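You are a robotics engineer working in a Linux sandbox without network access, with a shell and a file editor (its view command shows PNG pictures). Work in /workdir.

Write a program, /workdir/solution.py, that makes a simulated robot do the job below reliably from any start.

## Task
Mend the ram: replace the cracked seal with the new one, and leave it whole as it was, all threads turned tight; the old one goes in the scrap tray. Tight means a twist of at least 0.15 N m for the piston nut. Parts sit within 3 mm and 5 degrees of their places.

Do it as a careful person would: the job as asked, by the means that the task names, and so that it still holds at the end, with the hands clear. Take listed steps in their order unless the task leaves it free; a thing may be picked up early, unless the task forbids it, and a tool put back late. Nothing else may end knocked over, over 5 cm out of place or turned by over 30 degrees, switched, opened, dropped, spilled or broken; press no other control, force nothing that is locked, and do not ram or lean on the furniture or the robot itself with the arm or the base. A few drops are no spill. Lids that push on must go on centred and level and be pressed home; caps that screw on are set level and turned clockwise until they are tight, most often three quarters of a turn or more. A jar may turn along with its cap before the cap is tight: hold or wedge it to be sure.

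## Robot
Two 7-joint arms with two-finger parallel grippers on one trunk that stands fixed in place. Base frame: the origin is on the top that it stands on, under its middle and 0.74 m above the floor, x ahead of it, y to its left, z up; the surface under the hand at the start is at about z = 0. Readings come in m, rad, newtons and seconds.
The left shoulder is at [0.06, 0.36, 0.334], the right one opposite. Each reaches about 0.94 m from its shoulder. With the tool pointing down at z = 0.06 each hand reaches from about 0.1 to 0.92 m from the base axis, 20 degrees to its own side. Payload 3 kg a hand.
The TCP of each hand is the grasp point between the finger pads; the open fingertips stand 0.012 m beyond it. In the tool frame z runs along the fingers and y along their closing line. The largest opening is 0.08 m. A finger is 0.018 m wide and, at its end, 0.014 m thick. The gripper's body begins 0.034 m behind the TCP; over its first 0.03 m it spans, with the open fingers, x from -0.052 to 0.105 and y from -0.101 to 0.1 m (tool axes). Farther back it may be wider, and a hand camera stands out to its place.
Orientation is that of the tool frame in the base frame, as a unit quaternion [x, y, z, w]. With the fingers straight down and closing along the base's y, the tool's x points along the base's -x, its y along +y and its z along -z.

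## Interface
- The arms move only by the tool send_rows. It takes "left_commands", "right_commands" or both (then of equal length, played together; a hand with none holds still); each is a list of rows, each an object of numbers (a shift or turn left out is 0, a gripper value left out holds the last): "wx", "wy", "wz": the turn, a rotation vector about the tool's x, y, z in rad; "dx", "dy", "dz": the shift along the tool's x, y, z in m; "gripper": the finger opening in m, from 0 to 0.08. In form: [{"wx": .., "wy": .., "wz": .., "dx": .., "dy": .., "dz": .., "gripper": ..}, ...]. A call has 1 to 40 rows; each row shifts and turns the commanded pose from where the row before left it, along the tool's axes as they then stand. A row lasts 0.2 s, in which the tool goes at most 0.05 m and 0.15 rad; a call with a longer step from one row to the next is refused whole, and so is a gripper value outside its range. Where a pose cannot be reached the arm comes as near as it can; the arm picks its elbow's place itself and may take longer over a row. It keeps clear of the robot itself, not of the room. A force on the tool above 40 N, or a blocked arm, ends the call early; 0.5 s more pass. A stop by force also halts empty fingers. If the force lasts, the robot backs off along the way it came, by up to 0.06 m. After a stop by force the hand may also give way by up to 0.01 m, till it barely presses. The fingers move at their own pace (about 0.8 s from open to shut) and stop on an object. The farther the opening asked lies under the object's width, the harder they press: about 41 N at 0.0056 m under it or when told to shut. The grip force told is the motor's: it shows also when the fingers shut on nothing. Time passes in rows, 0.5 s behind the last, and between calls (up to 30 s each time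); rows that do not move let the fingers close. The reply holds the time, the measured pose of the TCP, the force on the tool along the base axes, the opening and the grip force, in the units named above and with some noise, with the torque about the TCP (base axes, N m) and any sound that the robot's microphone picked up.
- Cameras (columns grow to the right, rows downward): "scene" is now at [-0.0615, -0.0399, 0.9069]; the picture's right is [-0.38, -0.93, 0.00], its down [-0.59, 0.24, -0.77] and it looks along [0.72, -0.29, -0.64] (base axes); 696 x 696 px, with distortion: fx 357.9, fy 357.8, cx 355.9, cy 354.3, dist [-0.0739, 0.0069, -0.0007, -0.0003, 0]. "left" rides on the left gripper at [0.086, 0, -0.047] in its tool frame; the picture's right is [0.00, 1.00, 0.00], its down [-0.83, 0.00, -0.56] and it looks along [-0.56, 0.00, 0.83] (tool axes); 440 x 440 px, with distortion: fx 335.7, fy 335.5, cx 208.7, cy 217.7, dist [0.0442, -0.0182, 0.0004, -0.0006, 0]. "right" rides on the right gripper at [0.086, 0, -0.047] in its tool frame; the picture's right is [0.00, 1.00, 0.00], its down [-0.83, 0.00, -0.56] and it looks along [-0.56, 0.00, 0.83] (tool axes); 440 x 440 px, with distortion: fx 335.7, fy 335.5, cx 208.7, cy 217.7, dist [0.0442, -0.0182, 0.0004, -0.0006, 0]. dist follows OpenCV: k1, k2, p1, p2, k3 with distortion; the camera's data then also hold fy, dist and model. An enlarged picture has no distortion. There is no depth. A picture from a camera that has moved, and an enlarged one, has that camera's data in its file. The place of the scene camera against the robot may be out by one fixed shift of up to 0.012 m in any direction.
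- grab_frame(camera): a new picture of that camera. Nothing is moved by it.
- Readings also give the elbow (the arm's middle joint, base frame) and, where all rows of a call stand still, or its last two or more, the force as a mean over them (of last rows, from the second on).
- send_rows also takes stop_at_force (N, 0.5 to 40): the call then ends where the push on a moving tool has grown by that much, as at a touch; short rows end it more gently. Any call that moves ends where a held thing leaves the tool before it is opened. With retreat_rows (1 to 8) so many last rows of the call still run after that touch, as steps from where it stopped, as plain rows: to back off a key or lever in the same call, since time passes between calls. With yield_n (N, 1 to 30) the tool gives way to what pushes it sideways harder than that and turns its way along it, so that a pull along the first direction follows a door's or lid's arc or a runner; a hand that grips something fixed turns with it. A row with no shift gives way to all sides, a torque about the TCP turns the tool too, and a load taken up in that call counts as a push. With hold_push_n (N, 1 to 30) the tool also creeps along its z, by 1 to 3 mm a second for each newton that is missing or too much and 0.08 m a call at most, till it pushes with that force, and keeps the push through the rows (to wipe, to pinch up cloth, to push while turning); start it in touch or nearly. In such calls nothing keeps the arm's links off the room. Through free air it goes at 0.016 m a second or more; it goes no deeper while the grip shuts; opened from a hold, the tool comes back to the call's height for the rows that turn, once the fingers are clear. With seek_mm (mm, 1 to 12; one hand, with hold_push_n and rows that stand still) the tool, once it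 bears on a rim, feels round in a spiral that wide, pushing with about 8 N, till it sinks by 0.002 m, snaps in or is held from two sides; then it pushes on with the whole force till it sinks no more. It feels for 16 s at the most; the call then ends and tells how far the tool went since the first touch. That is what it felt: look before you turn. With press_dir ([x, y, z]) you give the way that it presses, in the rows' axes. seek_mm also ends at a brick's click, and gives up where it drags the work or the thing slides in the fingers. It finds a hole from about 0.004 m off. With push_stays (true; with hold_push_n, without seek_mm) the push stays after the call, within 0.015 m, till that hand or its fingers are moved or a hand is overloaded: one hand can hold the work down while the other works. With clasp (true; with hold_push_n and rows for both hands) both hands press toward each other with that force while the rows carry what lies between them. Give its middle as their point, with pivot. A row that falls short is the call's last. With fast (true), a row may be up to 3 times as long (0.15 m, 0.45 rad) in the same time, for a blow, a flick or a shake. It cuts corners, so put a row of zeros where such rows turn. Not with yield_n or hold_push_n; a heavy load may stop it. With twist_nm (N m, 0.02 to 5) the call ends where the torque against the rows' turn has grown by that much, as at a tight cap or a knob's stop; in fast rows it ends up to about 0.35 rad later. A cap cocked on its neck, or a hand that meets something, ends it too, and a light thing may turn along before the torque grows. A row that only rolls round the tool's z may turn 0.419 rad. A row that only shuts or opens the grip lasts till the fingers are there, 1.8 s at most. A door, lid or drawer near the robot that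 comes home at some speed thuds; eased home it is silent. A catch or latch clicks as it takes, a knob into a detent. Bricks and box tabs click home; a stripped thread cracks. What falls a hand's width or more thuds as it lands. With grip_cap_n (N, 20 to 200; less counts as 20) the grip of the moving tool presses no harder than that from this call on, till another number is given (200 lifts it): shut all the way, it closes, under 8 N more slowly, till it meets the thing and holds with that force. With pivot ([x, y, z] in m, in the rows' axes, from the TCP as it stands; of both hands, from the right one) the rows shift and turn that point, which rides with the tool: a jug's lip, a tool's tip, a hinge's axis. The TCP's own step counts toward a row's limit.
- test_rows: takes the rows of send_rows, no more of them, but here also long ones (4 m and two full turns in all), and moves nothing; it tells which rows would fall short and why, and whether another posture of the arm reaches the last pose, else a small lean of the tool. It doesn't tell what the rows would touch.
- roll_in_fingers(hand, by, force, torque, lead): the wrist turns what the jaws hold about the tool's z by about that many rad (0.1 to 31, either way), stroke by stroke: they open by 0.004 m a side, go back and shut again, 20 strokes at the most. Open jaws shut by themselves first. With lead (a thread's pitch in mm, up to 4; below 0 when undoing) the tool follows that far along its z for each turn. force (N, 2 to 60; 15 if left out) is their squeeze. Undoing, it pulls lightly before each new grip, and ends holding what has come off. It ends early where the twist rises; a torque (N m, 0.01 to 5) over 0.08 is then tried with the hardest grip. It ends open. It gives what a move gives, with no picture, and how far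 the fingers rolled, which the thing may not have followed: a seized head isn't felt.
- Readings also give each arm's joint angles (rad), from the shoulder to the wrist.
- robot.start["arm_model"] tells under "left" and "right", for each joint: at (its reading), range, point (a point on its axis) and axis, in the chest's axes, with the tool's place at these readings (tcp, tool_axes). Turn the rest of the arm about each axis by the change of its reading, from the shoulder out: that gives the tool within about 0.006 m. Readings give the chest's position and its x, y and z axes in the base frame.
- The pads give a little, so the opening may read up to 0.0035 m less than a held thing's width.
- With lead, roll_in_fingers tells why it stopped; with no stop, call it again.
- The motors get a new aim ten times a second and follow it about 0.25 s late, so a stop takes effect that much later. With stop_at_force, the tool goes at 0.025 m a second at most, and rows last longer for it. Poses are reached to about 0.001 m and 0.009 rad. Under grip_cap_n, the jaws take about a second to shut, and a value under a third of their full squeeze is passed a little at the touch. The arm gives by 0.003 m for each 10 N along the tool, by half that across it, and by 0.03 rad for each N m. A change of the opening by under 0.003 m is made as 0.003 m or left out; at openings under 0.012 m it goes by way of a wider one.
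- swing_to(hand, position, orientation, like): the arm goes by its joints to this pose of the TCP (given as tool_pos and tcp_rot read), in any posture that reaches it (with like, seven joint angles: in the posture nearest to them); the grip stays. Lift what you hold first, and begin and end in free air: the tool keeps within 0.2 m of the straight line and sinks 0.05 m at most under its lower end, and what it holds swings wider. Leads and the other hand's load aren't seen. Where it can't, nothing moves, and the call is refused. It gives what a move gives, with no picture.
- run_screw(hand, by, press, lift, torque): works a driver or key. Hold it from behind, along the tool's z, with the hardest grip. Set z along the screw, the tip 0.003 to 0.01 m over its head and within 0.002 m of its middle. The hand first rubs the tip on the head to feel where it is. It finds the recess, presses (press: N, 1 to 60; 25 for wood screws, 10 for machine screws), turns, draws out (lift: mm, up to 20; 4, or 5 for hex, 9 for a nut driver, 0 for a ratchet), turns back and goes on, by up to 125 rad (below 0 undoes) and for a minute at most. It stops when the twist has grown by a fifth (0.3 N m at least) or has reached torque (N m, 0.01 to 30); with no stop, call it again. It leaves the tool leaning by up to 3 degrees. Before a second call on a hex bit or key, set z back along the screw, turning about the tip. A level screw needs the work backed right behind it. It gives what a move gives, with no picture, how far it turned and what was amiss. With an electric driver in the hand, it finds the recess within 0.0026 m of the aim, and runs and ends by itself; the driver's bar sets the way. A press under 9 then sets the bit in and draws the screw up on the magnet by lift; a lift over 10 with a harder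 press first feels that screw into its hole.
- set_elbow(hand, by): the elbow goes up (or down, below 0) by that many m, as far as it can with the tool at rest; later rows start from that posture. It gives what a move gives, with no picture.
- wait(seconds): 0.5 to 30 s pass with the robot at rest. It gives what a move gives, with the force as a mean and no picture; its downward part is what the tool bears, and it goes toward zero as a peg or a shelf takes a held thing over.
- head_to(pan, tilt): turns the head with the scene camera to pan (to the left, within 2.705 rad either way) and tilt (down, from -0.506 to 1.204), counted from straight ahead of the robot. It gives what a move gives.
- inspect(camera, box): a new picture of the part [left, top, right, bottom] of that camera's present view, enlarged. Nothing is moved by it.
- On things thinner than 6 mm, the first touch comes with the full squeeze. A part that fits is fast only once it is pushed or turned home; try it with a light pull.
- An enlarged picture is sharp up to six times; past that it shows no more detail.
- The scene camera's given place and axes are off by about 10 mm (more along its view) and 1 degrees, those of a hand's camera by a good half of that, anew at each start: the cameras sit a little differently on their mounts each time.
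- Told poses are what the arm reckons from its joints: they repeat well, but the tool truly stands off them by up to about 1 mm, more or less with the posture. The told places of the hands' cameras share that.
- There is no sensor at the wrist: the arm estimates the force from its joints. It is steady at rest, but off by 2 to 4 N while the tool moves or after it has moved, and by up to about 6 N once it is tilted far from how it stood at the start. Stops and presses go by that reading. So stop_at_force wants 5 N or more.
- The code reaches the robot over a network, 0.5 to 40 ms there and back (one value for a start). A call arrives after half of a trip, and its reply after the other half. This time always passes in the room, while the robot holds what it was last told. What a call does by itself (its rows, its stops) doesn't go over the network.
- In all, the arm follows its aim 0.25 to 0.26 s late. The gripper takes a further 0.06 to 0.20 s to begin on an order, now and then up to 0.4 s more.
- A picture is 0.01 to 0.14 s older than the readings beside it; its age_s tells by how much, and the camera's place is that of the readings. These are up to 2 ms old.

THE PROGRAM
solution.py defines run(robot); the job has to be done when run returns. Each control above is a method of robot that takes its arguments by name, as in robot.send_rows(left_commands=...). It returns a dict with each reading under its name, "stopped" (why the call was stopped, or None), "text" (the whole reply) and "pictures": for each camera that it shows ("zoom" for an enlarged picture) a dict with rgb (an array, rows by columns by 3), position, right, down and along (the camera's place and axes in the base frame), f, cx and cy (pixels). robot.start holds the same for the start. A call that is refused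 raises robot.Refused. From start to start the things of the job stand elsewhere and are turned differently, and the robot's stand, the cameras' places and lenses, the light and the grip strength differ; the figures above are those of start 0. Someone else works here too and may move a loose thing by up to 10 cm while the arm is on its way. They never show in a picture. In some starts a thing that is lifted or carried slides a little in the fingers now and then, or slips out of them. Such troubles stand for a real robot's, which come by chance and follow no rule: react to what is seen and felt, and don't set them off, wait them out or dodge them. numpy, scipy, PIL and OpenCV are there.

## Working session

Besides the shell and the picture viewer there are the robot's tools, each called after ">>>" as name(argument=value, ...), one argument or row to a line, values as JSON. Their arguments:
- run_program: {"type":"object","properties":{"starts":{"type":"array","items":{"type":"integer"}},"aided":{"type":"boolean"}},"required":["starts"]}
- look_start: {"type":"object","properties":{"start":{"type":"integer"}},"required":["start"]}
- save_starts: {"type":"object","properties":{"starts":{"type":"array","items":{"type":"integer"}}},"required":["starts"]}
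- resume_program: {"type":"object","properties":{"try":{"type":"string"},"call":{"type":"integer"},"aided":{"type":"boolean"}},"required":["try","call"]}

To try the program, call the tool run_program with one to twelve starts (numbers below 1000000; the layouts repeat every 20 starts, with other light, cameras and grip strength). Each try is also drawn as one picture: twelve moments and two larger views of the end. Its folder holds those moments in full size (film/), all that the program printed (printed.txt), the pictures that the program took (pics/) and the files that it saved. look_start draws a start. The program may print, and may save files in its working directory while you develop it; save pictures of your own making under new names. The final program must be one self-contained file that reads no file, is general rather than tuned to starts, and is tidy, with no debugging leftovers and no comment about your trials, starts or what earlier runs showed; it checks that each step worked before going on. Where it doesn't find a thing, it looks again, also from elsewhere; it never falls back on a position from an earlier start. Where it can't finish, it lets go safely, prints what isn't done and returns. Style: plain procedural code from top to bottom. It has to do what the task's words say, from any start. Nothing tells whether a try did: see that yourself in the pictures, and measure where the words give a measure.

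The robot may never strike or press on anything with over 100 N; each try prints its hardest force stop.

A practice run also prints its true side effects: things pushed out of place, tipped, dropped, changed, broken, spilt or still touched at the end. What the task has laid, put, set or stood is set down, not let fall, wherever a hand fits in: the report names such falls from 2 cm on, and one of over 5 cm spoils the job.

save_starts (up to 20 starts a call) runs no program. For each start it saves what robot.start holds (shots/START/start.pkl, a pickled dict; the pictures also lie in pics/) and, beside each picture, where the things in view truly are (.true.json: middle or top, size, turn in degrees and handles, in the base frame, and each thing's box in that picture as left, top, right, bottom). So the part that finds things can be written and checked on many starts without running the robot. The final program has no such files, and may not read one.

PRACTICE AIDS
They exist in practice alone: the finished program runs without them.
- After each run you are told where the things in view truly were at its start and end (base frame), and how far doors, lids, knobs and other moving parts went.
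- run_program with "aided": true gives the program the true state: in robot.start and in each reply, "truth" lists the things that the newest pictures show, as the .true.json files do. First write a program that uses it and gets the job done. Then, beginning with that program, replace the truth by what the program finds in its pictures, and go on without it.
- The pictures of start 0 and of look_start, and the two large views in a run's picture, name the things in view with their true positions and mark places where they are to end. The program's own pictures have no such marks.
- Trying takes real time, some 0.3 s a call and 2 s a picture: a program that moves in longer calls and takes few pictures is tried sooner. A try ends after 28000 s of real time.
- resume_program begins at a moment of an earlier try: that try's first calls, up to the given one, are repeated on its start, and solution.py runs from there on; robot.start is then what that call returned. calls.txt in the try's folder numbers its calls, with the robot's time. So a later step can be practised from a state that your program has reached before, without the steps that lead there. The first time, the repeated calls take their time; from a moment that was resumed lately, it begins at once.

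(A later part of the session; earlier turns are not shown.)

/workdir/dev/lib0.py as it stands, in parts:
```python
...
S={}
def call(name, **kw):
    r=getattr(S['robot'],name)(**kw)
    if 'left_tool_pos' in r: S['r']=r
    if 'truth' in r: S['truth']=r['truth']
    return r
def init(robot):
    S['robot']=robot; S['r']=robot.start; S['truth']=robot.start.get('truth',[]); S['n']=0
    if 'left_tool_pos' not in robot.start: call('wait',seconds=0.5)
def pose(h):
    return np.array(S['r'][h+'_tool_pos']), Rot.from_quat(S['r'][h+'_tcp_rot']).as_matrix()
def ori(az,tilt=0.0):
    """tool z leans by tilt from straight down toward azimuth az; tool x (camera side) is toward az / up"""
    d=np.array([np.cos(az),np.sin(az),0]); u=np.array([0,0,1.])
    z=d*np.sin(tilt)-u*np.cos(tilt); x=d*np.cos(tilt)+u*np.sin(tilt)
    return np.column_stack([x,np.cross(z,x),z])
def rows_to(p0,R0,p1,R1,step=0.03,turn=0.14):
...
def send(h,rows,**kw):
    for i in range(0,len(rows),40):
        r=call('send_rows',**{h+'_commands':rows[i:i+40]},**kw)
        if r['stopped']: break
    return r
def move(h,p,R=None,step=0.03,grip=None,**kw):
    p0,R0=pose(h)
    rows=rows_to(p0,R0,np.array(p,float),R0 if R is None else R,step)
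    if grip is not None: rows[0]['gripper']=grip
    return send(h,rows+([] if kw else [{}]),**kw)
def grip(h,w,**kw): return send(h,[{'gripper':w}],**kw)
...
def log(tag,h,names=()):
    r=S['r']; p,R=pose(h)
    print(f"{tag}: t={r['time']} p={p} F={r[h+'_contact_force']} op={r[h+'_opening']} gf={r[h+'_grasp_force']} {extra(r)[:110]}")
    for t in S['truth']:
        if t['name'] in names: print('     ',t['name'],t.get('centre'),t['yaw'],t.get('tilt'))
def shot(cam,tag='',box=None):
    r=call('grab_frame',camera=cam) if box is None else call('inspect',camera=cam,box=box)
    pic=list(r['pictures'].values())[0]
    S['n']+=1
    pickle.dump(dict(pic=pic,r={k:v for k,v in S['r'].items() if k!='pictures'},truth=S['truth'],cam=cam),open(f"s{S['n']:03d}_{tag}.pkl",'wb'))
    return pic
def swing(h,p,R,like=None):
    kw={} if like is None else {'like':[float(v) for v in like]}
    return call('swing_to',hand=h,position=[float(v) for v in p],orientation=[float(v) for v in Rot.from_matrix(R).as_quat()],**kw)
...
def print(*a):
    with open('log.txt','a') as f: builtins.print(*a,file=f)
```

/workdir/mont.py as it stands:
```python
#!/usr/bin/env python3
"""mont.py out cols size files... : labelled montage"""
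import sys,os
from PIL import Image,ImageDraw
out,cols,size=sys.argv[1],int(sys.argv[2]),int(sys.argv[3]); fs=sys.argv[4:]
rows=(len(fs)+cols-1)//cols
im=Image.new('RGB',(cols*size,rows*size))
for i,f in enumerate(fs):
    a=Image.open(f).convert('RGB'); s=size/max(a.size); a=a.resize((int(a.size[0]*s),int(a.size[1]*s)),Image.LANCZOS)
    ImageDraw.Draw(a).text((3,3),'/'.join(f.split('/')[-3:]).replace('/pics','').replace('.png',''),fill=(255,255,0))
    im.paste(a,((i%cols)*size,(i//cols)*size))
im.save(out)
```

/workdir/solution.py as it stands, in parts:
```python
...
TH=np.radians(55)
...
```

View /workdir/v/a.png

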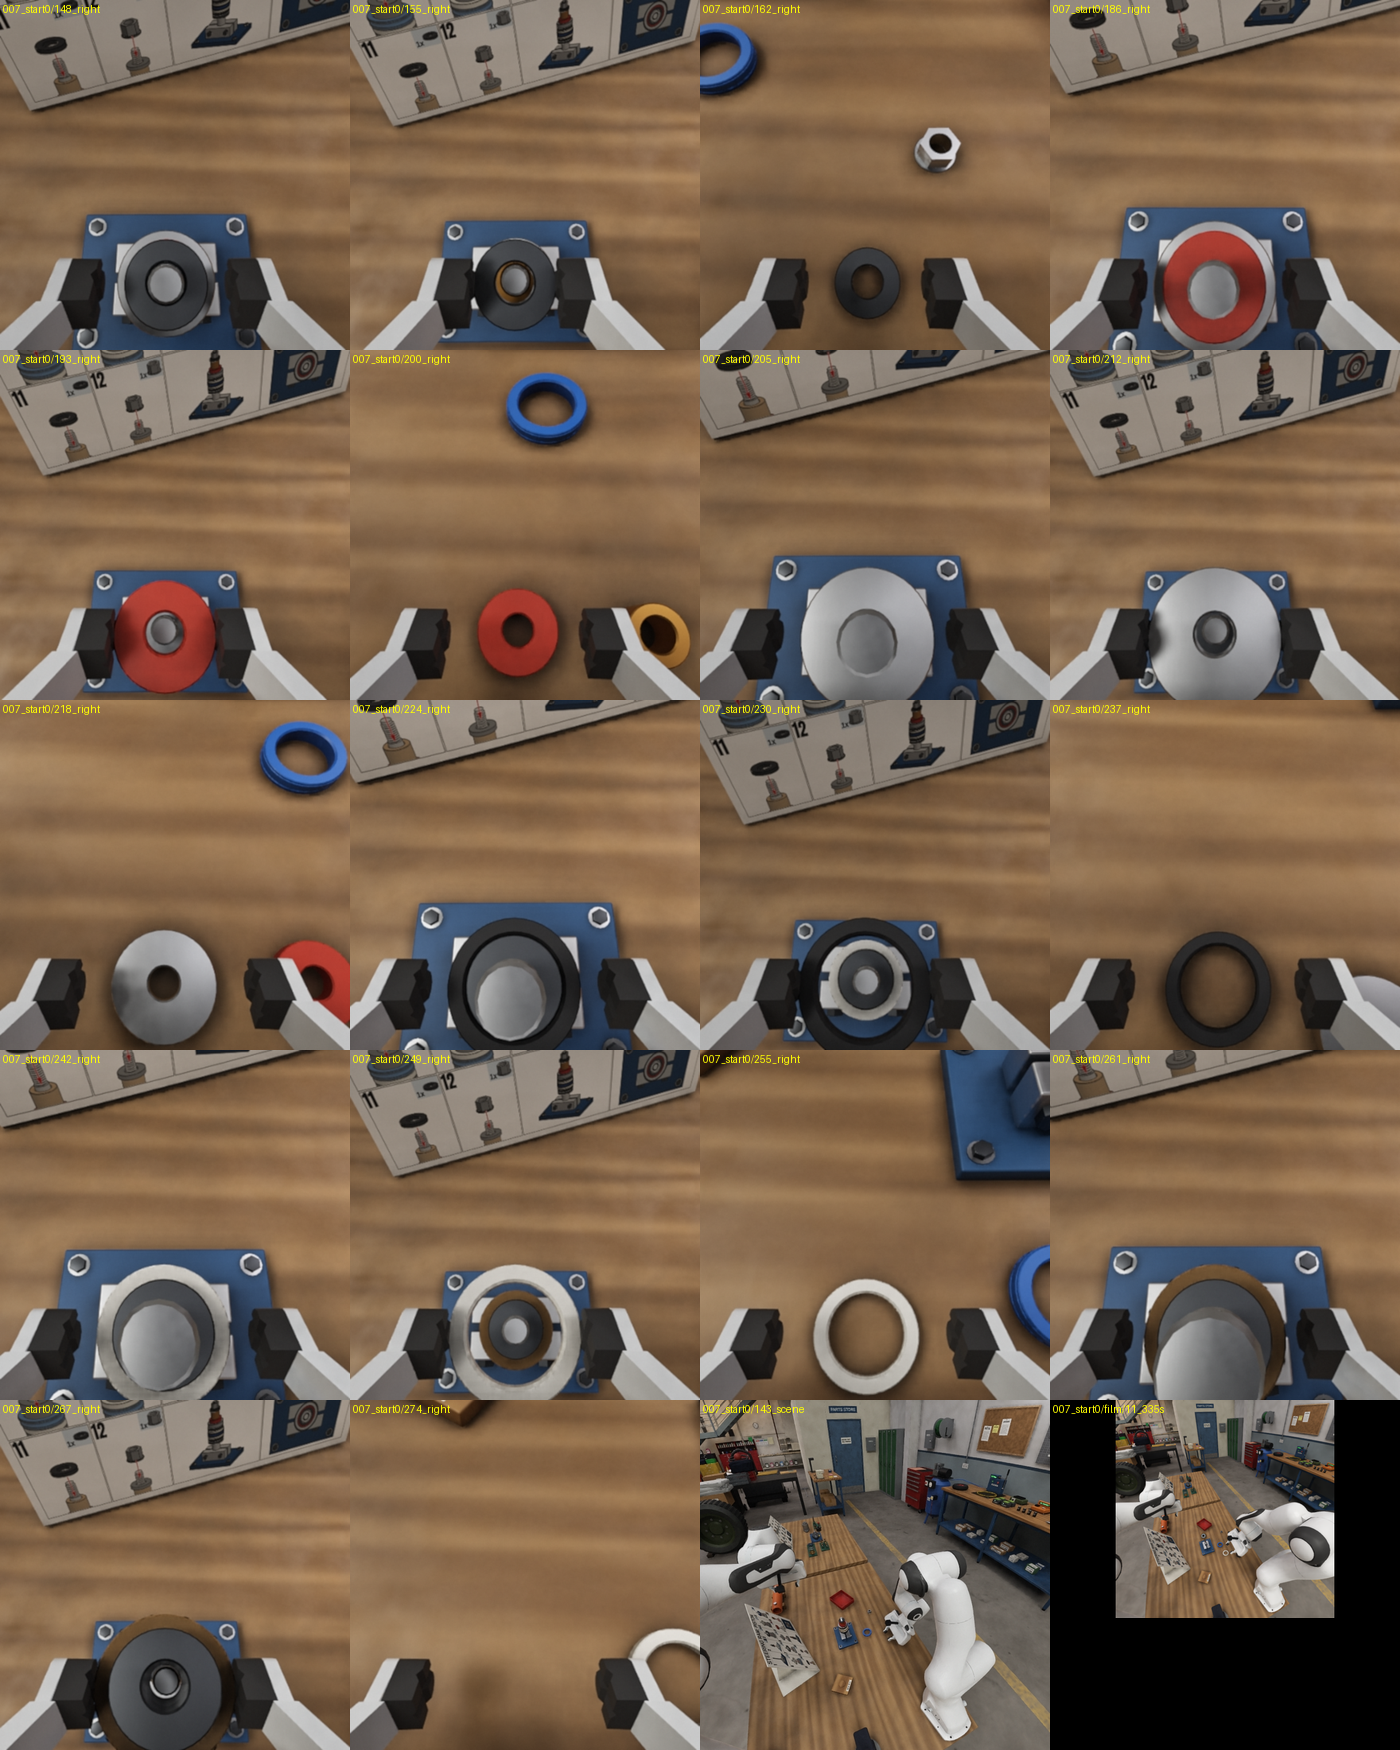

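```bash
cd /workdir/dev && grep -n " 31[0-9]\.[0-9] s" ../runs/007_start0/calls.txt | tr '\n' ';'; cat > e2.py <<'E'
def run(robot):
    init(robot); h='right'
    az=np.pi/2+0.3
    r=swing(h,[0.46,-0.22,0.15],ori(az,0))
    grip(h,0.04)
    for t in (0,15,30,40,45,50,55,60,65,70,75,80,85):
        th=np.radians(t); R=ori(az,th)
        z=0.03 if t<60 else 0.05 if t<75 else 0.07
        move(h,[0.46,-0.22,z+0.02],R); move(h,[0.46,-0.22,z],R)
        move(h,[0.46,-0.22,0.0],R,step=0.002,stop_at_force=7); call('wait',seconds=0.5)
        p,R=pose(h)
        print(t,p,'tilt',np.degrees(np.arccos(-R[2,2])).round(2),'model',(0.009*np.sin(th)+0.012*np.cos(th)).round(4),S['r']['right_contact_force'],S['r']['right_wrist_torque'],S['r']['right_joint angles'])
        move(h,[0.46,-0.22,z+0.03],R)
    call('head_to',pan=-0.5,tilt=0.9)
    shot('scene','hand'); shot('scene','hand',box=[250,200,500,450])
E
cat lib0.py e2.py > ../solution.py
```

```text
216:216 310.3 s send_rows;217:217 310.4 s grab_frame;218:218 312.3 s send_rows;219:219 314.5 s send_rows;220:220 316.4 s send_rows;221:221 317.4 s send_rows;222:222 317.4 s grab_frame;223:223 318.9 s send_rows;
```

>>> run_program(
  starts=[2],
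  aided=true,
)

```text
start 2: the program ran to its end; ended at 97 s after 70 calls; force stops 0; side effects: none; picture: runs/008_start2/film.png
truly, at the start (base frame, m): guide ring middle [0.29, 0.0, 0.072], turned -90.0 degrees; new seal middle [0.294, 0.126, 0.005], turned 64.0 degrees; backing ring middle [0.29, 0.0, 0.095], turned -90.0 degrees; guide ring middle [0.29, 0.0, 0.102], turned -90.0 degrees; piston plate middle [0.29, 0.0, 0.112], turned -90.0 degrees; buffer ring middle [0.29, 0.0, 0.121], turned -90.0 degrees; cushion sleeve middle [0.29, 0.0, 0.135], turned -90.0 degrees; thick washer middle [0.29, 0.0, 0.148], turned -90.0 degrees; piston nut middle [0.29, 0.0, 0.157], turned -90.0 degrees; cracked seal middle [0.29, 0.0, 0.087], turned -90.0 degrees; ram scrap top [0.282, -0.245, 0.004], turned -78.0 degrees; leaflet middle [0.615, 0.118, 0.133], turned -88.0 degrees
truly, at the end (base frame, m): piston body middle [0.29, 0.0, 0.083], turned -90.0 degrees; guide ring middle [0.29, 0.0, 0.072], turned -90.0 degrees; backing ring middle [0.29, 0.0, 0.079], turned -90.0 degrees; new seal middle [0.294, 0.126, 0.005], turned 64.0 degrees; backing ring middle [0.29, 0.0, 0.095], turned -90.0 degrees; guide ring middle [0.29, 0.0, 0.102], turned -90.0 degrees; piston plate middle [0.29, 0.0, 0.112], turned -90.0 degrees; buffer ring middle [0.29, 0.0, 0.121], turned -90.0 degrees; cushion sleeve middle [0.29, 0.0, 0.135], turned -90.0 degrees; thick washer middle [0.29, 0.0, 0.148], turned -90.0 degrees; piston nut middle [0.29, 0.0, 0.157], turned -90.0 degrees; cracked seal middle [0.29, 0.0, 0.087], turned -90.0 degrees; ram scrap top [0.282, -0.245, 0.004], turned -78.0 degrees; scrap tray middle [0.282, -0.245, 0.016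], turned -78.0 degrees; ram tube middle [0.66, -0.44, 0.049], turned 0.0 degrees; leaflet middle [0.615, 0.118, 0.133], turned -88.0 degrees
```

```bash
cd /workdir; cut -c1-200 runs/008_start2/log.txt
```

```text
0 [ 0.46   -0.2195  0.0123] tilt 0.11 model 0.012 [0.8, 1.1, 1.4] [-0.1, -0.1, -0.09] [0.222, 0.422, 0.07, 2.587, -0.215, 0.134, 1.772]
15 [ 0.46   -0.2202  0.014 ] tilt 14.89 model 0.0139 [-1.4, 0.6, 1.6] [-0.06, -0.16, 0.1] [-0.236, 0.471, 0.487, 2.578, 0.272, 0.171, 1.215]
30 [ 0.4602 -0.2204  0.0151] tilt 30.1 model 0.0149 [-1.1, 1.5, 2.2] [-0.18, -0.34, 0.1] [-0.539, 0.571, 0.7, 2.522, 0.525, 0.316, 0.855]
40 [ 0.4603 -0.22    0.0152] tilt 39.79 model 0.015 [-1.2, 0.0, 2.8] [-0.1, -0.46, -0.04] [-0.653, 0.642, 0.744, 2.475, 0.602, 0.443, 0.712]
45 [ 0.4599 -0.2188  0.0149] tilt 45.14 model 0.0148 [-2.1, -1.3, 2.2] [-0.04, -0.43, -0.03] [-0.696, 0.682, 0.75, 2.449, 0.635, 0.515, 0.649]
50 [ 0.4604 -0.2203  0.0148] tilt 50.0 model 0.0146 [-2.4, -0.2, 3.0] [-0.26, -0.18, -0.17] [-0.726, 0.719, 0.742, 2.416, 0.651, 0.595, 0.604]
55 [ 0.4602 -0.2201  0.0166] tilt 54.99 model 0.0143 [-2.8, 0.3, 4.0] [-0.28, -0.37, -0.07] [-0.756, 0.752, 0.737, 2.389, 0.674, 0.67, 0.565]
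60 [ 0.46   -0.2193  0.0225] tilt 59.91 model 0.0138 [-1.9, 0.3, 3.7] [-0.39, -0.36, -0.05] [-0.777, 0.775, 0.728, 2.361, 0.681, 0.763, 0.539]
65 [ 0.4605 -0.2205  0.028 ] tilt 65.0 model 0.0132 [-1.5, -0.9, 3.5] [-0.31, -0.32, 0.06] [-0.796, 0.801, 0.716, 2.332, 0.693, 0.852, 0.515]
70 [ 0.4612 -0.2207  0.0331] tilt 69.86 model 0.0126 [-2.8, -1.8, 4.0] [-0.4, -0.36, -0.18] [-0.808, 0.833, 0.703, 2.3, 0.702, 0.935, 0.497]
75 [ 0.4607 -0.2199  0.0389] tilt 75.33 model 0.0118 [-3.2, -1.2, 3.7] [-0.19, -0.25, -0.31] [-0.82, 0.869, 0.691, 2.267, 0.71, 1.026, 0.476]
80 [ 0.4596 -0.2203  0.0436] tilt 80.33 model 0.0109 [-2.8, -0.1, 4.8] [-0.57, -0.34, -0.28] [-0.833, 0.902, 0.677, 2.243, 0.728, 1.103, 0.461]
85 [ 0.4608 -0.2195  0.0478] tilt 84.97 model 0.01 [-2.5, -2.0, 5.0] [-0.53, -0.3, -0.19] [-0.833, 0.941, 0.663, 2.204, 0.728, 1.183, 0.456]
```

```bash
cd /workdir; ./mont.py v/a.png 2 696 $(ls runs/008_start2/pics/*scene.png | tail -1) $(ls runs/008_start2/pics/*zoom.png | tail -1)
```

```text
(no output)
```

View /workdir/v/a.png

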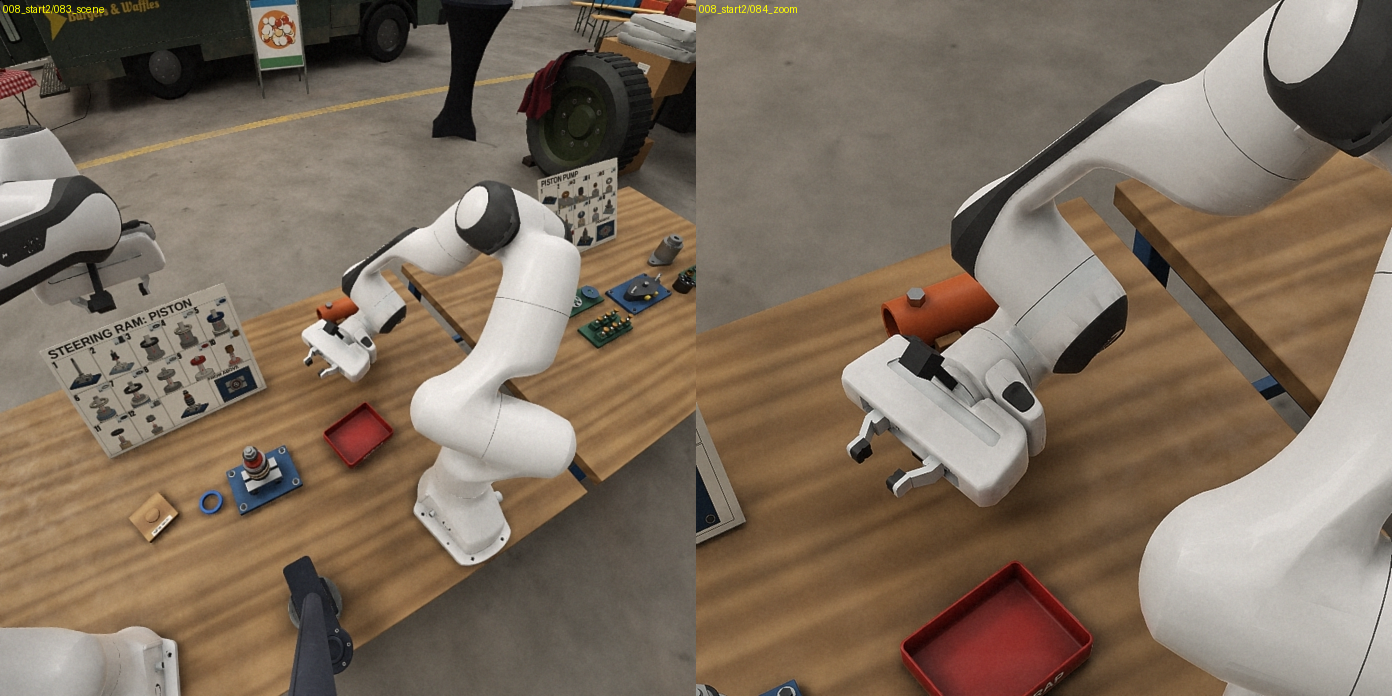

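```bash
cd /workdir/dev && cat > /tmp/t.py <<'E'
import json,numpy as np,cv2
np.set_printoptions(precision=4,suppress=True)
def ray(c,u,v):
    K=np.array([[c['f'],0,c['cx']],[0,c['fy'],c['cy']],[0,0,1]])
    x,y=cv2.undistortPoints(np.array([[[u,v]]],float),K,np.array(c['dist']))[0,0]
    d=np.array(c['right'])*x+np.array(c['down'])*y+np.array(c['along']); return np.array(c['position']),d/np.linalg.norm(d)
A=json.load(open('../runs/003_start18/pics/013_left.json'));B=json.load(open('../runs/003_start18/pics/010_left.json'))
def tri(a,b):
    r=[ray(A,a[0]/1.5,(a[1]-660)/1.5),ray(B,(b[0]-660)/1.5,b[1]/1.5)]
    M=sum(np.eye(3)-np.outer(d,d) for o,d in r); v=sum((np.eye(3)-np.outer(d,d))@o for o,d in r)
    return np.linalg.solve(M,v)-[0.29,0.1,0]
for n,a,b in [('pl',(131,818),(808,42)),('pl',(469,821),(1112,44)),('pl',(168,1017),(838,248)),('pl',(437,1017),(1083,249)),('cl',(209,904),(878,118)),('cl',(392,906),(1042,119)),('cl',(214,948),(882,165)),('cl',(218,1001),(888,218)),('bolt',(160,846),(833,69)),('bolt',(441,848),(1086,71)),('bolt',(185,1001),(855,232)),('rod',(289,1222),(954,303))]:
    print(n,tri(a,b))
E
python3 /tmp/t.py
cat > e3.py <<'E'
def tcp_for(corner,az,th):
    R=ori(az,th); return np.array(corner)-R@np.array([-0.009,0,0.012])
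def run(robot):
    init(robot); h='right'; N=['cracked seal','piston body']
    c=np.array([0.55,-0.06,0]); az=np.radians(170); TH=np.radians(60); R=ori(az,TH)
    move(h,tcp_for(c+[0,0,0.19],az,TH),R); move(h,tcp_for(c+[0,0,0.19],az,TH),R); print(S['r']['right_joint angles'])
    g='left'; ag=np.radians(-10); TG=np.radians(80); G=ori(ag,TG); d=np.array([np.cos(ag),np.sin(ag),0])
    r=swing(g,c-0.08*d+[0,0,0.3],G,like=[0.8,0.58,0,2.0,-2.15,0.54,-0.55]); print(r['left_joint angles'])
    move(g,c-0.08*d+[0,0,0.10],G); move(g,c-0.06*d+[0,0,0.066],G); log('pre',g); shot(g,'pre')
    move(g,c-0.005*d+[0,0,0.066],G,step=0.01,stop_at_force=8); move(g,c-0.005*d+[0,0,0.066],G); log('in',g); shot(g,'in');print(S['r']['left_joint angles'])
    grip(g,0.0); log('hold',g,N)
    rows=rows_to(*pose(h),tcp_for(c+[0,0,0.083],az,TH),R,0.01)
    print(call('test_rows',right_commands=rows)['text'])
    move(h,tcp_for(c+[0,0,0.083],az,TH),R,step=0.01,stop_at_force=8); move(h,tcp_for(c+[0,0,0.083],az,TH),R); log('at',h,N); shot(h,'at')
    shot('scene','two',box=[200,370,380,550])
    grip(h,0.0); log('grip',h,N)
    for k in range(16):
        s=0.001 if k<6 else 0.003
        send(h,rows_to(*pose(h),pose(h)[0]+[0,0,s],pose(h)[1],0.002)+[{},{}]); log('pull',h,N); log('   ',g)
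    move(h,tcp_for(c+[0,0,0.19],az,TH),R,step=0.01); log('off',h,N); shot(h,'off')
E
cat lib0.py e3.py > ../solution.py
```

```text
pl [-0.052  -0.0804  0.0093]
pl [-0.0511  0.0697  0.0109]
pl [ 0.0581 -0.0823  0.0111]
pl [0.06   0.0704 0.009 ]
cl [-0.0222 -0.0453  0.0343]
cl [-0.0221  0.0348  0.0363]
cl [ 0.001  -0.0461  0.0326]
cl [ 0.0275 -0.0455  0.0384]
bolt [-0.0406 -0.0691  0.0124]
bolt [-0.0397  0.0582  0.013 ]
bolt [ 0.0481 -0.0712  0.0096]
rod [ 0.0035 -0.0051  0.1661]
```

>>> resume_program(
  try="007_start0",
  call=219,
  aided=true,
)

```text
start 0: the program ran to its end; ended at 356 s after 34 calls; force stops 3, the hardest at 55 N; side effects: ram piston is still touched; ram guide is still touched; ram seal old is still touched; ram backup is still touched; ram guide is still touched; picture: runs/009_start0/film.png
truly, at the start (base frame, m): piston body middle [0.55, -0.06, 0.083], turned 0.0 degrees; guide ring middle [0.55, -0.06, 0.072], turned 0.0 degrees; backing ring middle [0.55, -0.06, 0.079], turned 0.0 degrees; new seal middle [0.52, -0.183, 0.005], turned -76.0 degrees; backing ring middle [0.55, -0.06, 0.095], turned 0.0 degrees; guide ring middle [0.55, -0.06, 0.102], turned 0.0 degrees; piston plate middle [0.55, -0.06, 0.112], turned 0.0 degrees; buffer ring middle [0.55, -0.06, 0.121], turned 0.0 degrees; cushion sleeve middle [0.55, -0.06, 0.135], turned 0.0 degrees; thick washer middle [0.55, -0.06, 0.148], turned 0.0 degrees; piston nut middle [0.55, -0.06, 0.157], turned 0.0 degrees; cracked seal middle [0.55, -0.06, 0.087], turned 0.0 degrees; ram scrap top [0.828, -0.108, 0.004], turned 26.0 degrees; leaflet middle [0.569, 0.271, 0.133], turned 18.0 degrees
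truly, at the end (base frame, m): piston body middle [0.55, -0.06, 0.083], turned 0.0 degrees; guide ring middle [0.55, -0.06, 0.072], turned 0.0 degrees; backing ring middle [0.55, -0.06, 0.079], turned 0.0 degrees; new seal middle [0.52, -0.183, 0.005], turned -76.0 degrees; backing ring middle [0.549, -0.061, 0.203], turned 0.0 degrees; guide ring middle [0.549, -0.061, 0.21], turned 0.0 degrees; piston plate middle [0.549, -0.061, 0.219], turned 0.0 degrees; buffer ring middle [0.549, -0.061, 0.228], turned 1.0 degrees; cushion sleeve middle [0.56, -0.321, 0.01], turned 0.0 degrees; thick washer middle [0.62, -0.32, 0.003], turned 0.0 degrees; piston nut middle [0.66, -0.25, 0.007], turned 90.0 degrees; cracked seal middle [0.549, -0.061, 0.195], turned 0.0 degrees; seal block middle [0.293, 0.023, 0.008], turned -35.0 degrees; scrap tray middle [0.828, -0.108, 0.016], turned 26.0 degrees; leaflet middle [0.569, 0.271, 0.133], turned 18.0 degrees
```

```bash
cd /workdir; cut -c1-200 runs/009_start0/log.txt | awk '/piston body/{printf " B%s%s%s",$3,$4,$5;next} /cracked seal/{printf " S%s%s%s",$3,$4,$5;next} {printf "\n%s",$0}'
```

```text
[0.003, 0.918, 0.546, 1.237, 0.201, 1.925, 0.71]
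[0.635, 0.021, 0.319, 2.423, -2.121, 0.953, -0.599]
pre: t=319.9 p=[ 0.491  -0.0496  0.0658] F=[1.4, -1.9, 1.1] op=0.08 gf=0.1 stops so far: 3, the hardest at 55 N
in: t=323.7 p=[ 0.5448 -0.0593  0.066 ] F=[0.7, -2.9, 1.4] op=0.08 gf=0.2 stops so far: 3, the hardest at 55 N
[0.66, 0.724, 0.22, 2.105, -2.428, 1.243, -0.325]
hold: t=325.4 p=[ 0.5455 -0.0596  0.0662] F=[0.4, -2.7, 1.6] op=0.0483 gf=41.0 stops so far: 3, the hardest at 55 N B[0.55,-0.06,0.083] S[0.55,-0.06,0.087]
every row is in reach
at: t=331.2 p=[ 0.5562 -0.0607  0.0963] F=[1.4, -3.2, 1.5] op=0.0632 gf=0.1 stops so far: 3, the hardest at 55 N B[0.55,-0.06,0.083] S[0.55,-0.06,0.087]
grip: t=332.8 p=[ 0.5558 -0.0612  0.0963] F=[3.8, -4.6, 2.1] op=0.0494 gf=40.5 stops so far: 3, the hardest at 55 N B[0.55,-0.06,0.083] S[0.55,-0.06,0.087]
pull: t=333.9 p=[ 0.5557 -0.0611  0.0964] F=[2.4, -4.0, -1.6] op=0.0494 gf=40.8 stops so far: 3, the hardest at 55 N B[0.55,-0.06,0.083] S[0.55,-0.06,0.087]
   : t=333.9 p=[ 0.5452 -0.0595  0.0663] F=[-0.3, -1.8, 1.9] op=0.0483 gf=41.2 stops so far: 3, the hardest at 55 N
pull: t=335.1 p=[ 0.5556 -0.061   0.0969] F=[2.4, -4.5, -5.4] op=0.0494 gf=40.7 stops so far: 3, the hardest at 55 N B[0.55,-0.06,0.084] S[0.55,-0.06,0.088]
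   : t=335.1 p=[ 0.545  -0.0595  0.0664] F=[-0.7, -1.0, 3.6] op=0.0483 gf=40.9 stops so far: 3, the hardest at 55 N
pull: t=336.2 p=[ 0.5557 -0.0613  0.0977] F=[3.8, -4.4, -7.7] op=0.0494 gf=41.0 stops so far: 3, the hardest at 55 N B[0.55,-0.06,0.085] S[0.55,-0.06,0.089]
   : t=336.2 p=[ 0.5455 -0.0598  0.0677] F=[0.1, -0.4, 5.2] op=0.0483 gf=40.4 stops so far: 3, the hardest at 55 N
pull: t=337.4 p=[ 0.5553 -0.0611  0.0985] F=[3.6, -4.5, -8.9] op=0.0494 gf=41.0 stops so far: 3, the hardest at 55 N B[0.55,-0.06,0.085] S[0.55,-0.06,0.089]
   : t=337.4 p=[ 0.5455 -0.0597  0.0681] F=[-0.3, -0.2, 5.7] op=0.0483 gf=40.5 stops so far: 3, the hardest at 55 N
pull: t=338.5 p=[ 0.5552 -0.0611  0.0991] F=[3.5, -3.5, -10.5] op=0.0494 gf=40.4 stops so far: 3, the hardest at 55 N B[0.55,-0.06,0.085] S[0.549,-0.06,0.09]
   : t=338.5 p=[ 0.5455 -0.0597  0.0683] F=[-0.6, -0.2, 6.6] op=0.0483 gf=40.9 stops so far: 3, the hardest at 55 N
pull: t=339.6 p=[ 0.5553 -0.0612  0.1002] F=[2.8, -3.8, -11.1] op=0.0494 gf=40.5 stops so far: 3, the hardest at 55 N B[0.55,-0.06,0.086] S[0.549,-0.06,0.091]
   : t=339.6 p=[ 0.5456 -0.0598  0.0687] F=[-0.7, 0.0, 7.2] op=0.0483 gf=40.8 stops so far: 3, the hardest at 55 N
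pull: t=341.0 p=[ 0.555  -0.0611  0.1032] F=[2.3, -4.5, -11.7] op=0.0494 gf=40.4 stops so far: 3, the hardest at 55 N B[0.55,-0.06,0.087] S[0.549,-0.06,0.094]
   : t=341.0 p=[ 0.5456 -0.0599  0.0692] F=[-0.9, 0.0, 8.8] op=0.0483 gf=41.6 stops so far: 3, the hardest at 55 N
pull: t=342.3 p=[ 0.5553 -0.061   0.1064] F=[2.4, -4.0, -12.0] op=0.0494 gf=40.8 stops so far: 3, the hardest at 55 N B[0.55,-0.06,0.087] S[0.549,-0.06,0.097]
   : t=342.3 p=[ 0.5455 -0.0598  0.0692] F=[-1.1, 0.1, 9.0] op=0.0483 gf=40.7 stops so far: 3, the hardest at 55 N
pull: t=343.7 p=[ 0.5549 -0.0609  0.1095] F=[3.4, -3.8, -13.0] op=0.0494 gf=41.1 stops so far: 3, the hardest at 55 N B[0.55,-0.06,0.087] S[0.549,-0.06,0.1]
   : t=343.7 p=[ 0.5455 -0.0598  0.0692] F=[-0.9, 0.4, 9.0] op=0.0483 gf=41.1 stops so far: 3, the hardest at 55 N
pull: t=345.0 p=[ 0.5554 -0.0609  0.1121] F=[2.3, -4.6, -12.9] op=0.0494 gf=41.0 stops so far: 3, the hardest at 55 N B[0.55,-0.06,0.086] S[0.549,-0.06,0.103]
   : t=345.0 p=[ 0.5456 -0.0599  0.0691] F=[-0.7, -0.2, 8.3] op=0.0483 gf=40.9 stops so far: 3, the hardest at 55 N
pull: t=346.4 p=[ 0.5552 -0.0611  0.1145] F=[3.5, -4.5, -13.4] op=0.0494 gf=41.2 stops so far: 3, the hardest at 55 N B[0.55,-0.06,0.086] S[0.549,-0.06,0.105]
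   : t=346.4 p=[ 0.5456 -0.0599  0.0691] F=[-0.7, -0.2, 8.5] op=0.0483 gf=41.0 stops so far: 3, the hardest at 55 N
pull: t=347.7 p=[ 0.5553 -0.0609  0.1181] F=[2.5, -5.4, -12.9] op=0.0494 gf=40.7 stops so far: 3, the hardest at 55 N B[0.55,-0.06,0.087] S[0.549,-0.06,0.109]
   : t=347.7 p=[ 0.5457 -0.0599  0.0692] F=[-0.5, 0.1, 8.7] op=0.0483 gf=40.5 stops so far: 3, the hardest at 55 N
pull: t=349.1 p=[ 0.5564 -0.0604  0.1236] F=[1.4, -2.5, -2.5] op=0.0494 gf=40.3 stops so far: 3, the hardest at 55 N B[0.55,-0.06,0.083] S[0.55,-0.059,0.114]
   : t=349.1 p=[ 0.5453 -0.0597  0.066 ] F=[0.9, -1.9, 1.7] op=0.0483 gf=40.9 stops so far: 3, the hardest at 55 N
pull: t=350.4 p=[ 0.5563 -0.0601  0.1271] F=[0.4, -2.7, -2.5] op=0.0494 gf=40.7 stops so far: 3, the hardest at 55 N B[0.55,-0.06,0.083] S[0.55,-0.059,0.118]
   : t=350.4 p=[ 0.5454 -0.0597  0.0662] F=[1.0, -1.6, 1.6] op=0.0483 gf=41.1 stops so far: 3, the hardest at 55 N
pull: t=351.8 p=[ 0.5559 -0.0602  0.1299] F=[1.1, -3.2, -2.3] op=0.0494 gf=40.7 stops so far: 3, the hardest at 55 N B[0.55,-0.06,0.083] S[0.55,-0.059,0.121]
   : t=351.8 p=[ 0.5454 -0.0597  0.0662] F=[0.9, -1.7, 1.6] op=0.0483 gf=40.7 stops so far: 3, the hardest at 55 N
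pull: t=353.1 p=[ 0.5567 -0.0604  0.1333] F=[0.4, -3.1, -1.9] op=0.0494 gf=40.8 stops so far: 3, the hardest at 55 N B[0.55,-0.06,0.083] S[0.551,-0.06,0.124]
   : t=353.1 p=[ 0.5454 -0.0597  0.0662] F=[1.0, -1.6, 1.7] op=0.0483 gf=41.6 stops so far: 3, the hardest at 55 N
off: t=355.5 p=[ 0.5553 -0.0617  0.204 ] F=[1.8, -2.6, -1.8] op=0.0494 gf=40.8 stops so far: 3, the hardest at 55 N B[0.55,-0.06,0.083] S[0.549,-0.061,0.195]
```

```bash
cd /workdir/dev && cat > lib1.py <<'E'
CMD={}
def sync(h): CMD[h]=pose(h)
def move(h,p,R=None,step=0.03,grip=None,turn=0.14,**kw):
    if h not in CMD: sync(h)
    p0,R0=CMD[h]; R=R0 if R is None else R; p=np.array(p,float)
    rows=rows_to(p0,R0,p,R,step,turn)
    if grip is not None: rows[0]['gripper']=grip
    r=send(h,rows+([] if kw else [{}]),**kw)
    CMD[h]=(p,R)
    if r['stopped'] or 'hold_push_n' in kw: sync(h)
    return r
_swing=swing
def swing(h,p,R,like=None):
    r=_swing(h,p,R,like); CMD[h]=(np.array(p,float),R); return r
def tcp_for(corner,az,th):
    R=ori(az,th); return np.array(corner)-R@np.array([-0.009,0,0.012])
def tr(name,near=None):
    c=[t for t in S['truth'] if t['name']==name]
    return max(c,key=lambda t:t['centre'][2]) if near is None else min(c,key=lambda t:np.linalg.norm(np.array(t['centre'][:2])-near[:2]))
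def Rz(a): return Rot.from_rotvec([0,0,a]).as_matrix()
E
cat > e4.py <<'E'
def run(robot):
    init(robot); h='right'; g='left'
    c=np.array([0.55,-0.06,0]); U=np.array([0,0,1.]); TH=np.radians(48); az=np.radians(100); R=ori(az,TH)
    T=lambda xy,z: tcp_for([xy[0],xy[1],z],az,TH)
    ZB=[100,230,320,440]
    swing(g,[0.3,0.45,0.42],ori(np.pi,0))
    # calibration views
    for a,t,z,back in ((180,0,0.27,0.0),(270,0,0.22,0.0),(360,0,0.27,0.0),(90,0,0.22,0.0),(100,48,0.30,0.05),(100,48,0.2,0.05),(170,48,0.22,0.06),(100,48,0.2,0.0)):
        a=np.radians(a); t=np.radians(t); d=np.array([np.cos(a),np.sin(a),0])
        if t==0 and a>np.pi: 
            move(h,c+U*z); p0,R0=CMD[h]; send(h,[{'wz':-np.pi/8}]*4+[{}]); CMD[h]=(p0,R0@Rz(-np.pi/2))
        else: swing(h,c+U*z-back*d,ori(a,t)) 
        call('wait',seconds=0.5); shot(h,'cal'); shot(h,'calz',box=[60,0,380,320]); print(S['r']['right_joint angles'])
    swing(h,c+U*0.22,ori(np.pi/2),like=[0.4,0.1,0,2.2,0,0.8,1.7])
    z=0.1655; pitch=0.00175; a=4*np.pi/3
    for k in range(10):
        move(h,c+U*z,ori(np.pi/2),grip=0.032); grip(h,0.0)
        p0,R0=CMD[h]
        send(h,[{'wz':-a/11,'dz':-pitch*a/11/2/np.pi}]*11+[{}]); z+=pitch*2/3
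        if k<9: send(h,[{'gripper':0.032}]+[{'wz':a/11}]*11+[{}]); CMD[h]=(c+U*z,R0)
        else: CMD[h]=(c+U*z,R0@Rz(-a))
    log('undone',h,['piston nut'])
    move(h,c+U*0.21,step=0.01); shot(h,'nutheld'); log('up',h,['piston nut'])
    p0,R0=CMD[h]; send(h,[{'wz':a/11}]*11+[{}]); CMD[h]=(p0,R0@Rz(a))
    nsp=np.array([0.68,-0.2,0])
    move(h,nsp+U*0.21); move(h,nsp+U*0.025); move(h,nsp+U*0.005,step=0.002,stop_at_force=6); log('touch',h,['piston nut']); grip(h,0.04)
    move(h,nsp+U*0.05); shot(h,'nutlaid'); shot(h,'nutlaidz',box=[140,170,280,310]); move(h,nsp+U*0.22)
    parts=[('thick washer',0.1455,0.005,0.032),('cushion sleeve',0.1255,0.02,0.026),('buffer ring',0.1165,0.009,0.038),('piston plate',0.1065,0.01,0.049),('guide ring',0.098,0.008,0.05),('backing ring',0.092,0.006,0.051)]
    spots=[(0.70,-0.29),(0.63,-0.29),(0.56,-0.30),(0.48,-0.31),(0.40,-0.31),(0.40,-0.2)]; spots=spots[::-1]
    spots=[(0.41,-0.17),(0.70,-0.30),(0.63,-0.30),(0.55,-0.30),(0.47,-0.30),(0.39,-0.30)]
    for (n,z0,t,w),sp in zip(parts,spots):
        N=[n]; up=0.004 if t>0.015 else 0.0012
        move(h,T(c,0.19),R,grip=w+0.014); shot(h,'above')
        move(h,T(c,z0+up),R,step=0.02); log('at '+n,h)
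        grip(h,0.0); log('grip',h,N)
        move(h,T(c,0.18),R,step=0.01); log('off',h,N); shot(h,'off')
        move(h,T(sp,0.18),R); move(h,T(sp,0.012),R)
        move(h,T(sp,-0.005),R,step=0.002,stop_at_force=6); log('touch',h,N)
        grip(h,w+0.012)
        move(h,T(sp,0.03),R); shot(h,'laid'); shot(h,'laidz',box=ZB); log('laid',h,N)
        move(h,T(sp,0.19),R)
    move(h,T(c,0.19),R,grip=0.065); shot(h,'above')
    a2=np.radians(170); T2=np.radians(60); R2=ori(a2,T2)
    move(h,tcp_for(c+U*0.19,a2,T2),R2)
    ag=np.radians(-10); G=ori(ag,np.radians(80)); d=np.array([np.cos(ag),np.sin(ag),0])
    swing(g,c-0.08*d+U*0.38,G,like=[0.8,0.58,0,2.0,-2.15,0.54,-0.55])
    move(g,c-0.08*d+U*0.10,G); move(g,c-0.06*d+U*0.066,G); shot(g,'pre')
    move(g,c-0.005*d+U*0.066,G,step=0.01); grip(g,0.0); log('hold',g)
    N=['cracked seal','piston body']
    print(call('test_rows',right_commands=rows_to(*CMD[h],tcp_for(c+U*0.084,a2,T2),R2,0.01))['text'])
    move(h,tcp_for(c+U*0.084,a2,T2),R2,step=0.01); log('at',h,N); grip(h,0.0)
    move(h,tcp_for(c+U*0.12,a2,T2),R2,step=0.003); log('pulled',h,N)
    move(h,tcp_for(c+U*0.19,a2,T2),R2,step=0.01); log('off',h,N); shot(h,'off')
    grip(g,0.08); move(g,c-0.08*d+U*0.07,G); move(g,c-0.12*d+U*0.2,G); shot(g,'bare'); move(g,c-0.12*d+U*0.4,G); swing(g,[0.3,0.45,0.42],ori(np.pi,0))
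    sp=(0.68,0.0)
    move(h,tcp_for([*sp,0.19],a2,T2),R2); move(h,tcp_for([*sp,0.19],az,TH),R); move(h,T(sp,0.03),R); move(h,T(sp,-0.005),R,step=0.002,stop_at_force=6); log('touch',h,N); grip(h,0.065)
    move(h,T(sp,0.03),R); shot(h,'laid'); shot(h,'laidz',box=ZB); move(h,T(sp,0.19),R)
    for back,z in ((0.07,0.16),(0.1,0.12)):
        move(h,T(c-back*np.array([np.cos(az),np.sin(az),0]),z),R); shot(h,'bare'); shot(h,'barez',box=[90,30,330,270])
    move(h,T(c,0.19),R); shot(h,'above'); shot(h,'abovez',box=ZB)
    ns=np.array([0.52,-0.183,0]); move(h,T(ns,0.19),R); move(h,T(ns,0.03),R); shot(h,'laid'); shot(h,'laidz',box=ZB)
    parts=[('new seal',0.082,0.01,0.051)]+parts[::-1]; spots=[ns]+spots[::-1]
    for (n,z0,t,w),sp in zip(parts,spots):
        N=[n]; up=0.004 if t>0.015 else 0.001
        move(h,T(sp,0.19),R,grip=w+0.014); move(h,T(sp,0.03),R); shot(h,'find'); sp=tr(n,np.array(sp))['centre']
        move(h,T(sp,up),R,step=0.01); grip(h,0.0); log('grip '+n,h,N)
        move(h,T(sp,0.18),R); move(h,T(c,0.18),R); shot(h,'held'); log('held',h,N)
        move(h,T(c,z0-0.004),R,step=0.003,stop_at_force=25 if n=='new seal' else 8); log('in',h,N)
        grip(h,w+0.014); move(h,T(c,0.19),R); shot(h,'above'); log('done',h,N)
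E
cat lib0.py lib1.py e4.py > ../solution.py
```

```text
(no output)
```

>>> run_program(
  starts=[0],
  aided=true,
)

```text
start 0: the program ran to its end; ended at 434 s after 297 calls; force stops 3, the hardest at 57 N; side effects: none; picture: runs/010_start0/film.png
truly, at the start (base frame, m): piston body middle [0.55, -0.06, 0.083], turned 0.0 degrees; guide ring middle [0.55, -0.06, 0.072], turned 0.0 degrees; backing ring middle [0.55, -0.06, 0.079], turned 0.0 degrees; new seal middle [0.52, -0.183, 0.005], turned -76.0 degrees; backing ring middle [0.55, -0.06, 0.095], turned 0.0 degrees; guide ring middle [0.55, -0.06, 0.102], turned 0.0 degrees; piston plate middle [0.55, -0.06, 0.112], turned 0.0 degrees; buffer ring middle [0.55, -0.06, 0.121], turned 0.0 degrees; cushion sleeve middle [0.55, -0.06, 0.135], turned 0.0 degrees; thick washer middle [0.55, -0.06, 0.148], turned 0.0 degrees; piston nut middle [0.55, -0.06, 0.157], turned 0.0 degrees; cracked seal middle [0.55, -0.06, 0.087], turned 0.0 degrees; ram scrap top [0.828, -0.108, 0.004], turned 26.0 degrees; leaflet middle [0.569, 0.271, 0.133], turned 18.0 degrees
truly, at the end (base frame, m): piston body middle [0.55, -0.06, 0.083], turned 2.0 degrees; guide ring middle [0.549, -0.06, 0.072], turned 4.0 degrees; backing ring middle [0.549, -0.06, 0.079], turned 4.0 degrees; new seal middle [0.488, -0.176, 0.005], turned -81.0 degrees; guide ring middle [0.55, -0.06, 0.092], turned 2.0 degrees; piston plate middle [0.55, -0.06, 0.112], turned -1.0 degrees; buffer ring middle [0.55, -0.06, 0.121], turned -1.0 degrees; cushion sleeve middle [0.55, -0.06, 0.136], turned -2.0 degrees; thick washer middle [0.55, -0.06, 0.148], turned -4.0 degrees; piston nut middle [0.68,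 -0.2, 0.007], turned 0.0 degrees; cracked seal middle [0.633, -0.069, 0.014], turned 159.0 degrees; ram scrap top [0.828, -0.108, 0.004], turned 26.0 degrees; seal block middle [0.293, 0.023, 0.008], turned -35.0 degrees; scrap tray middle [0.828, -0.108, 0.016], turned 26.0 degrees; leaflet middle [0.569, 0.271, 0.133], turned 18.0 degrees
```

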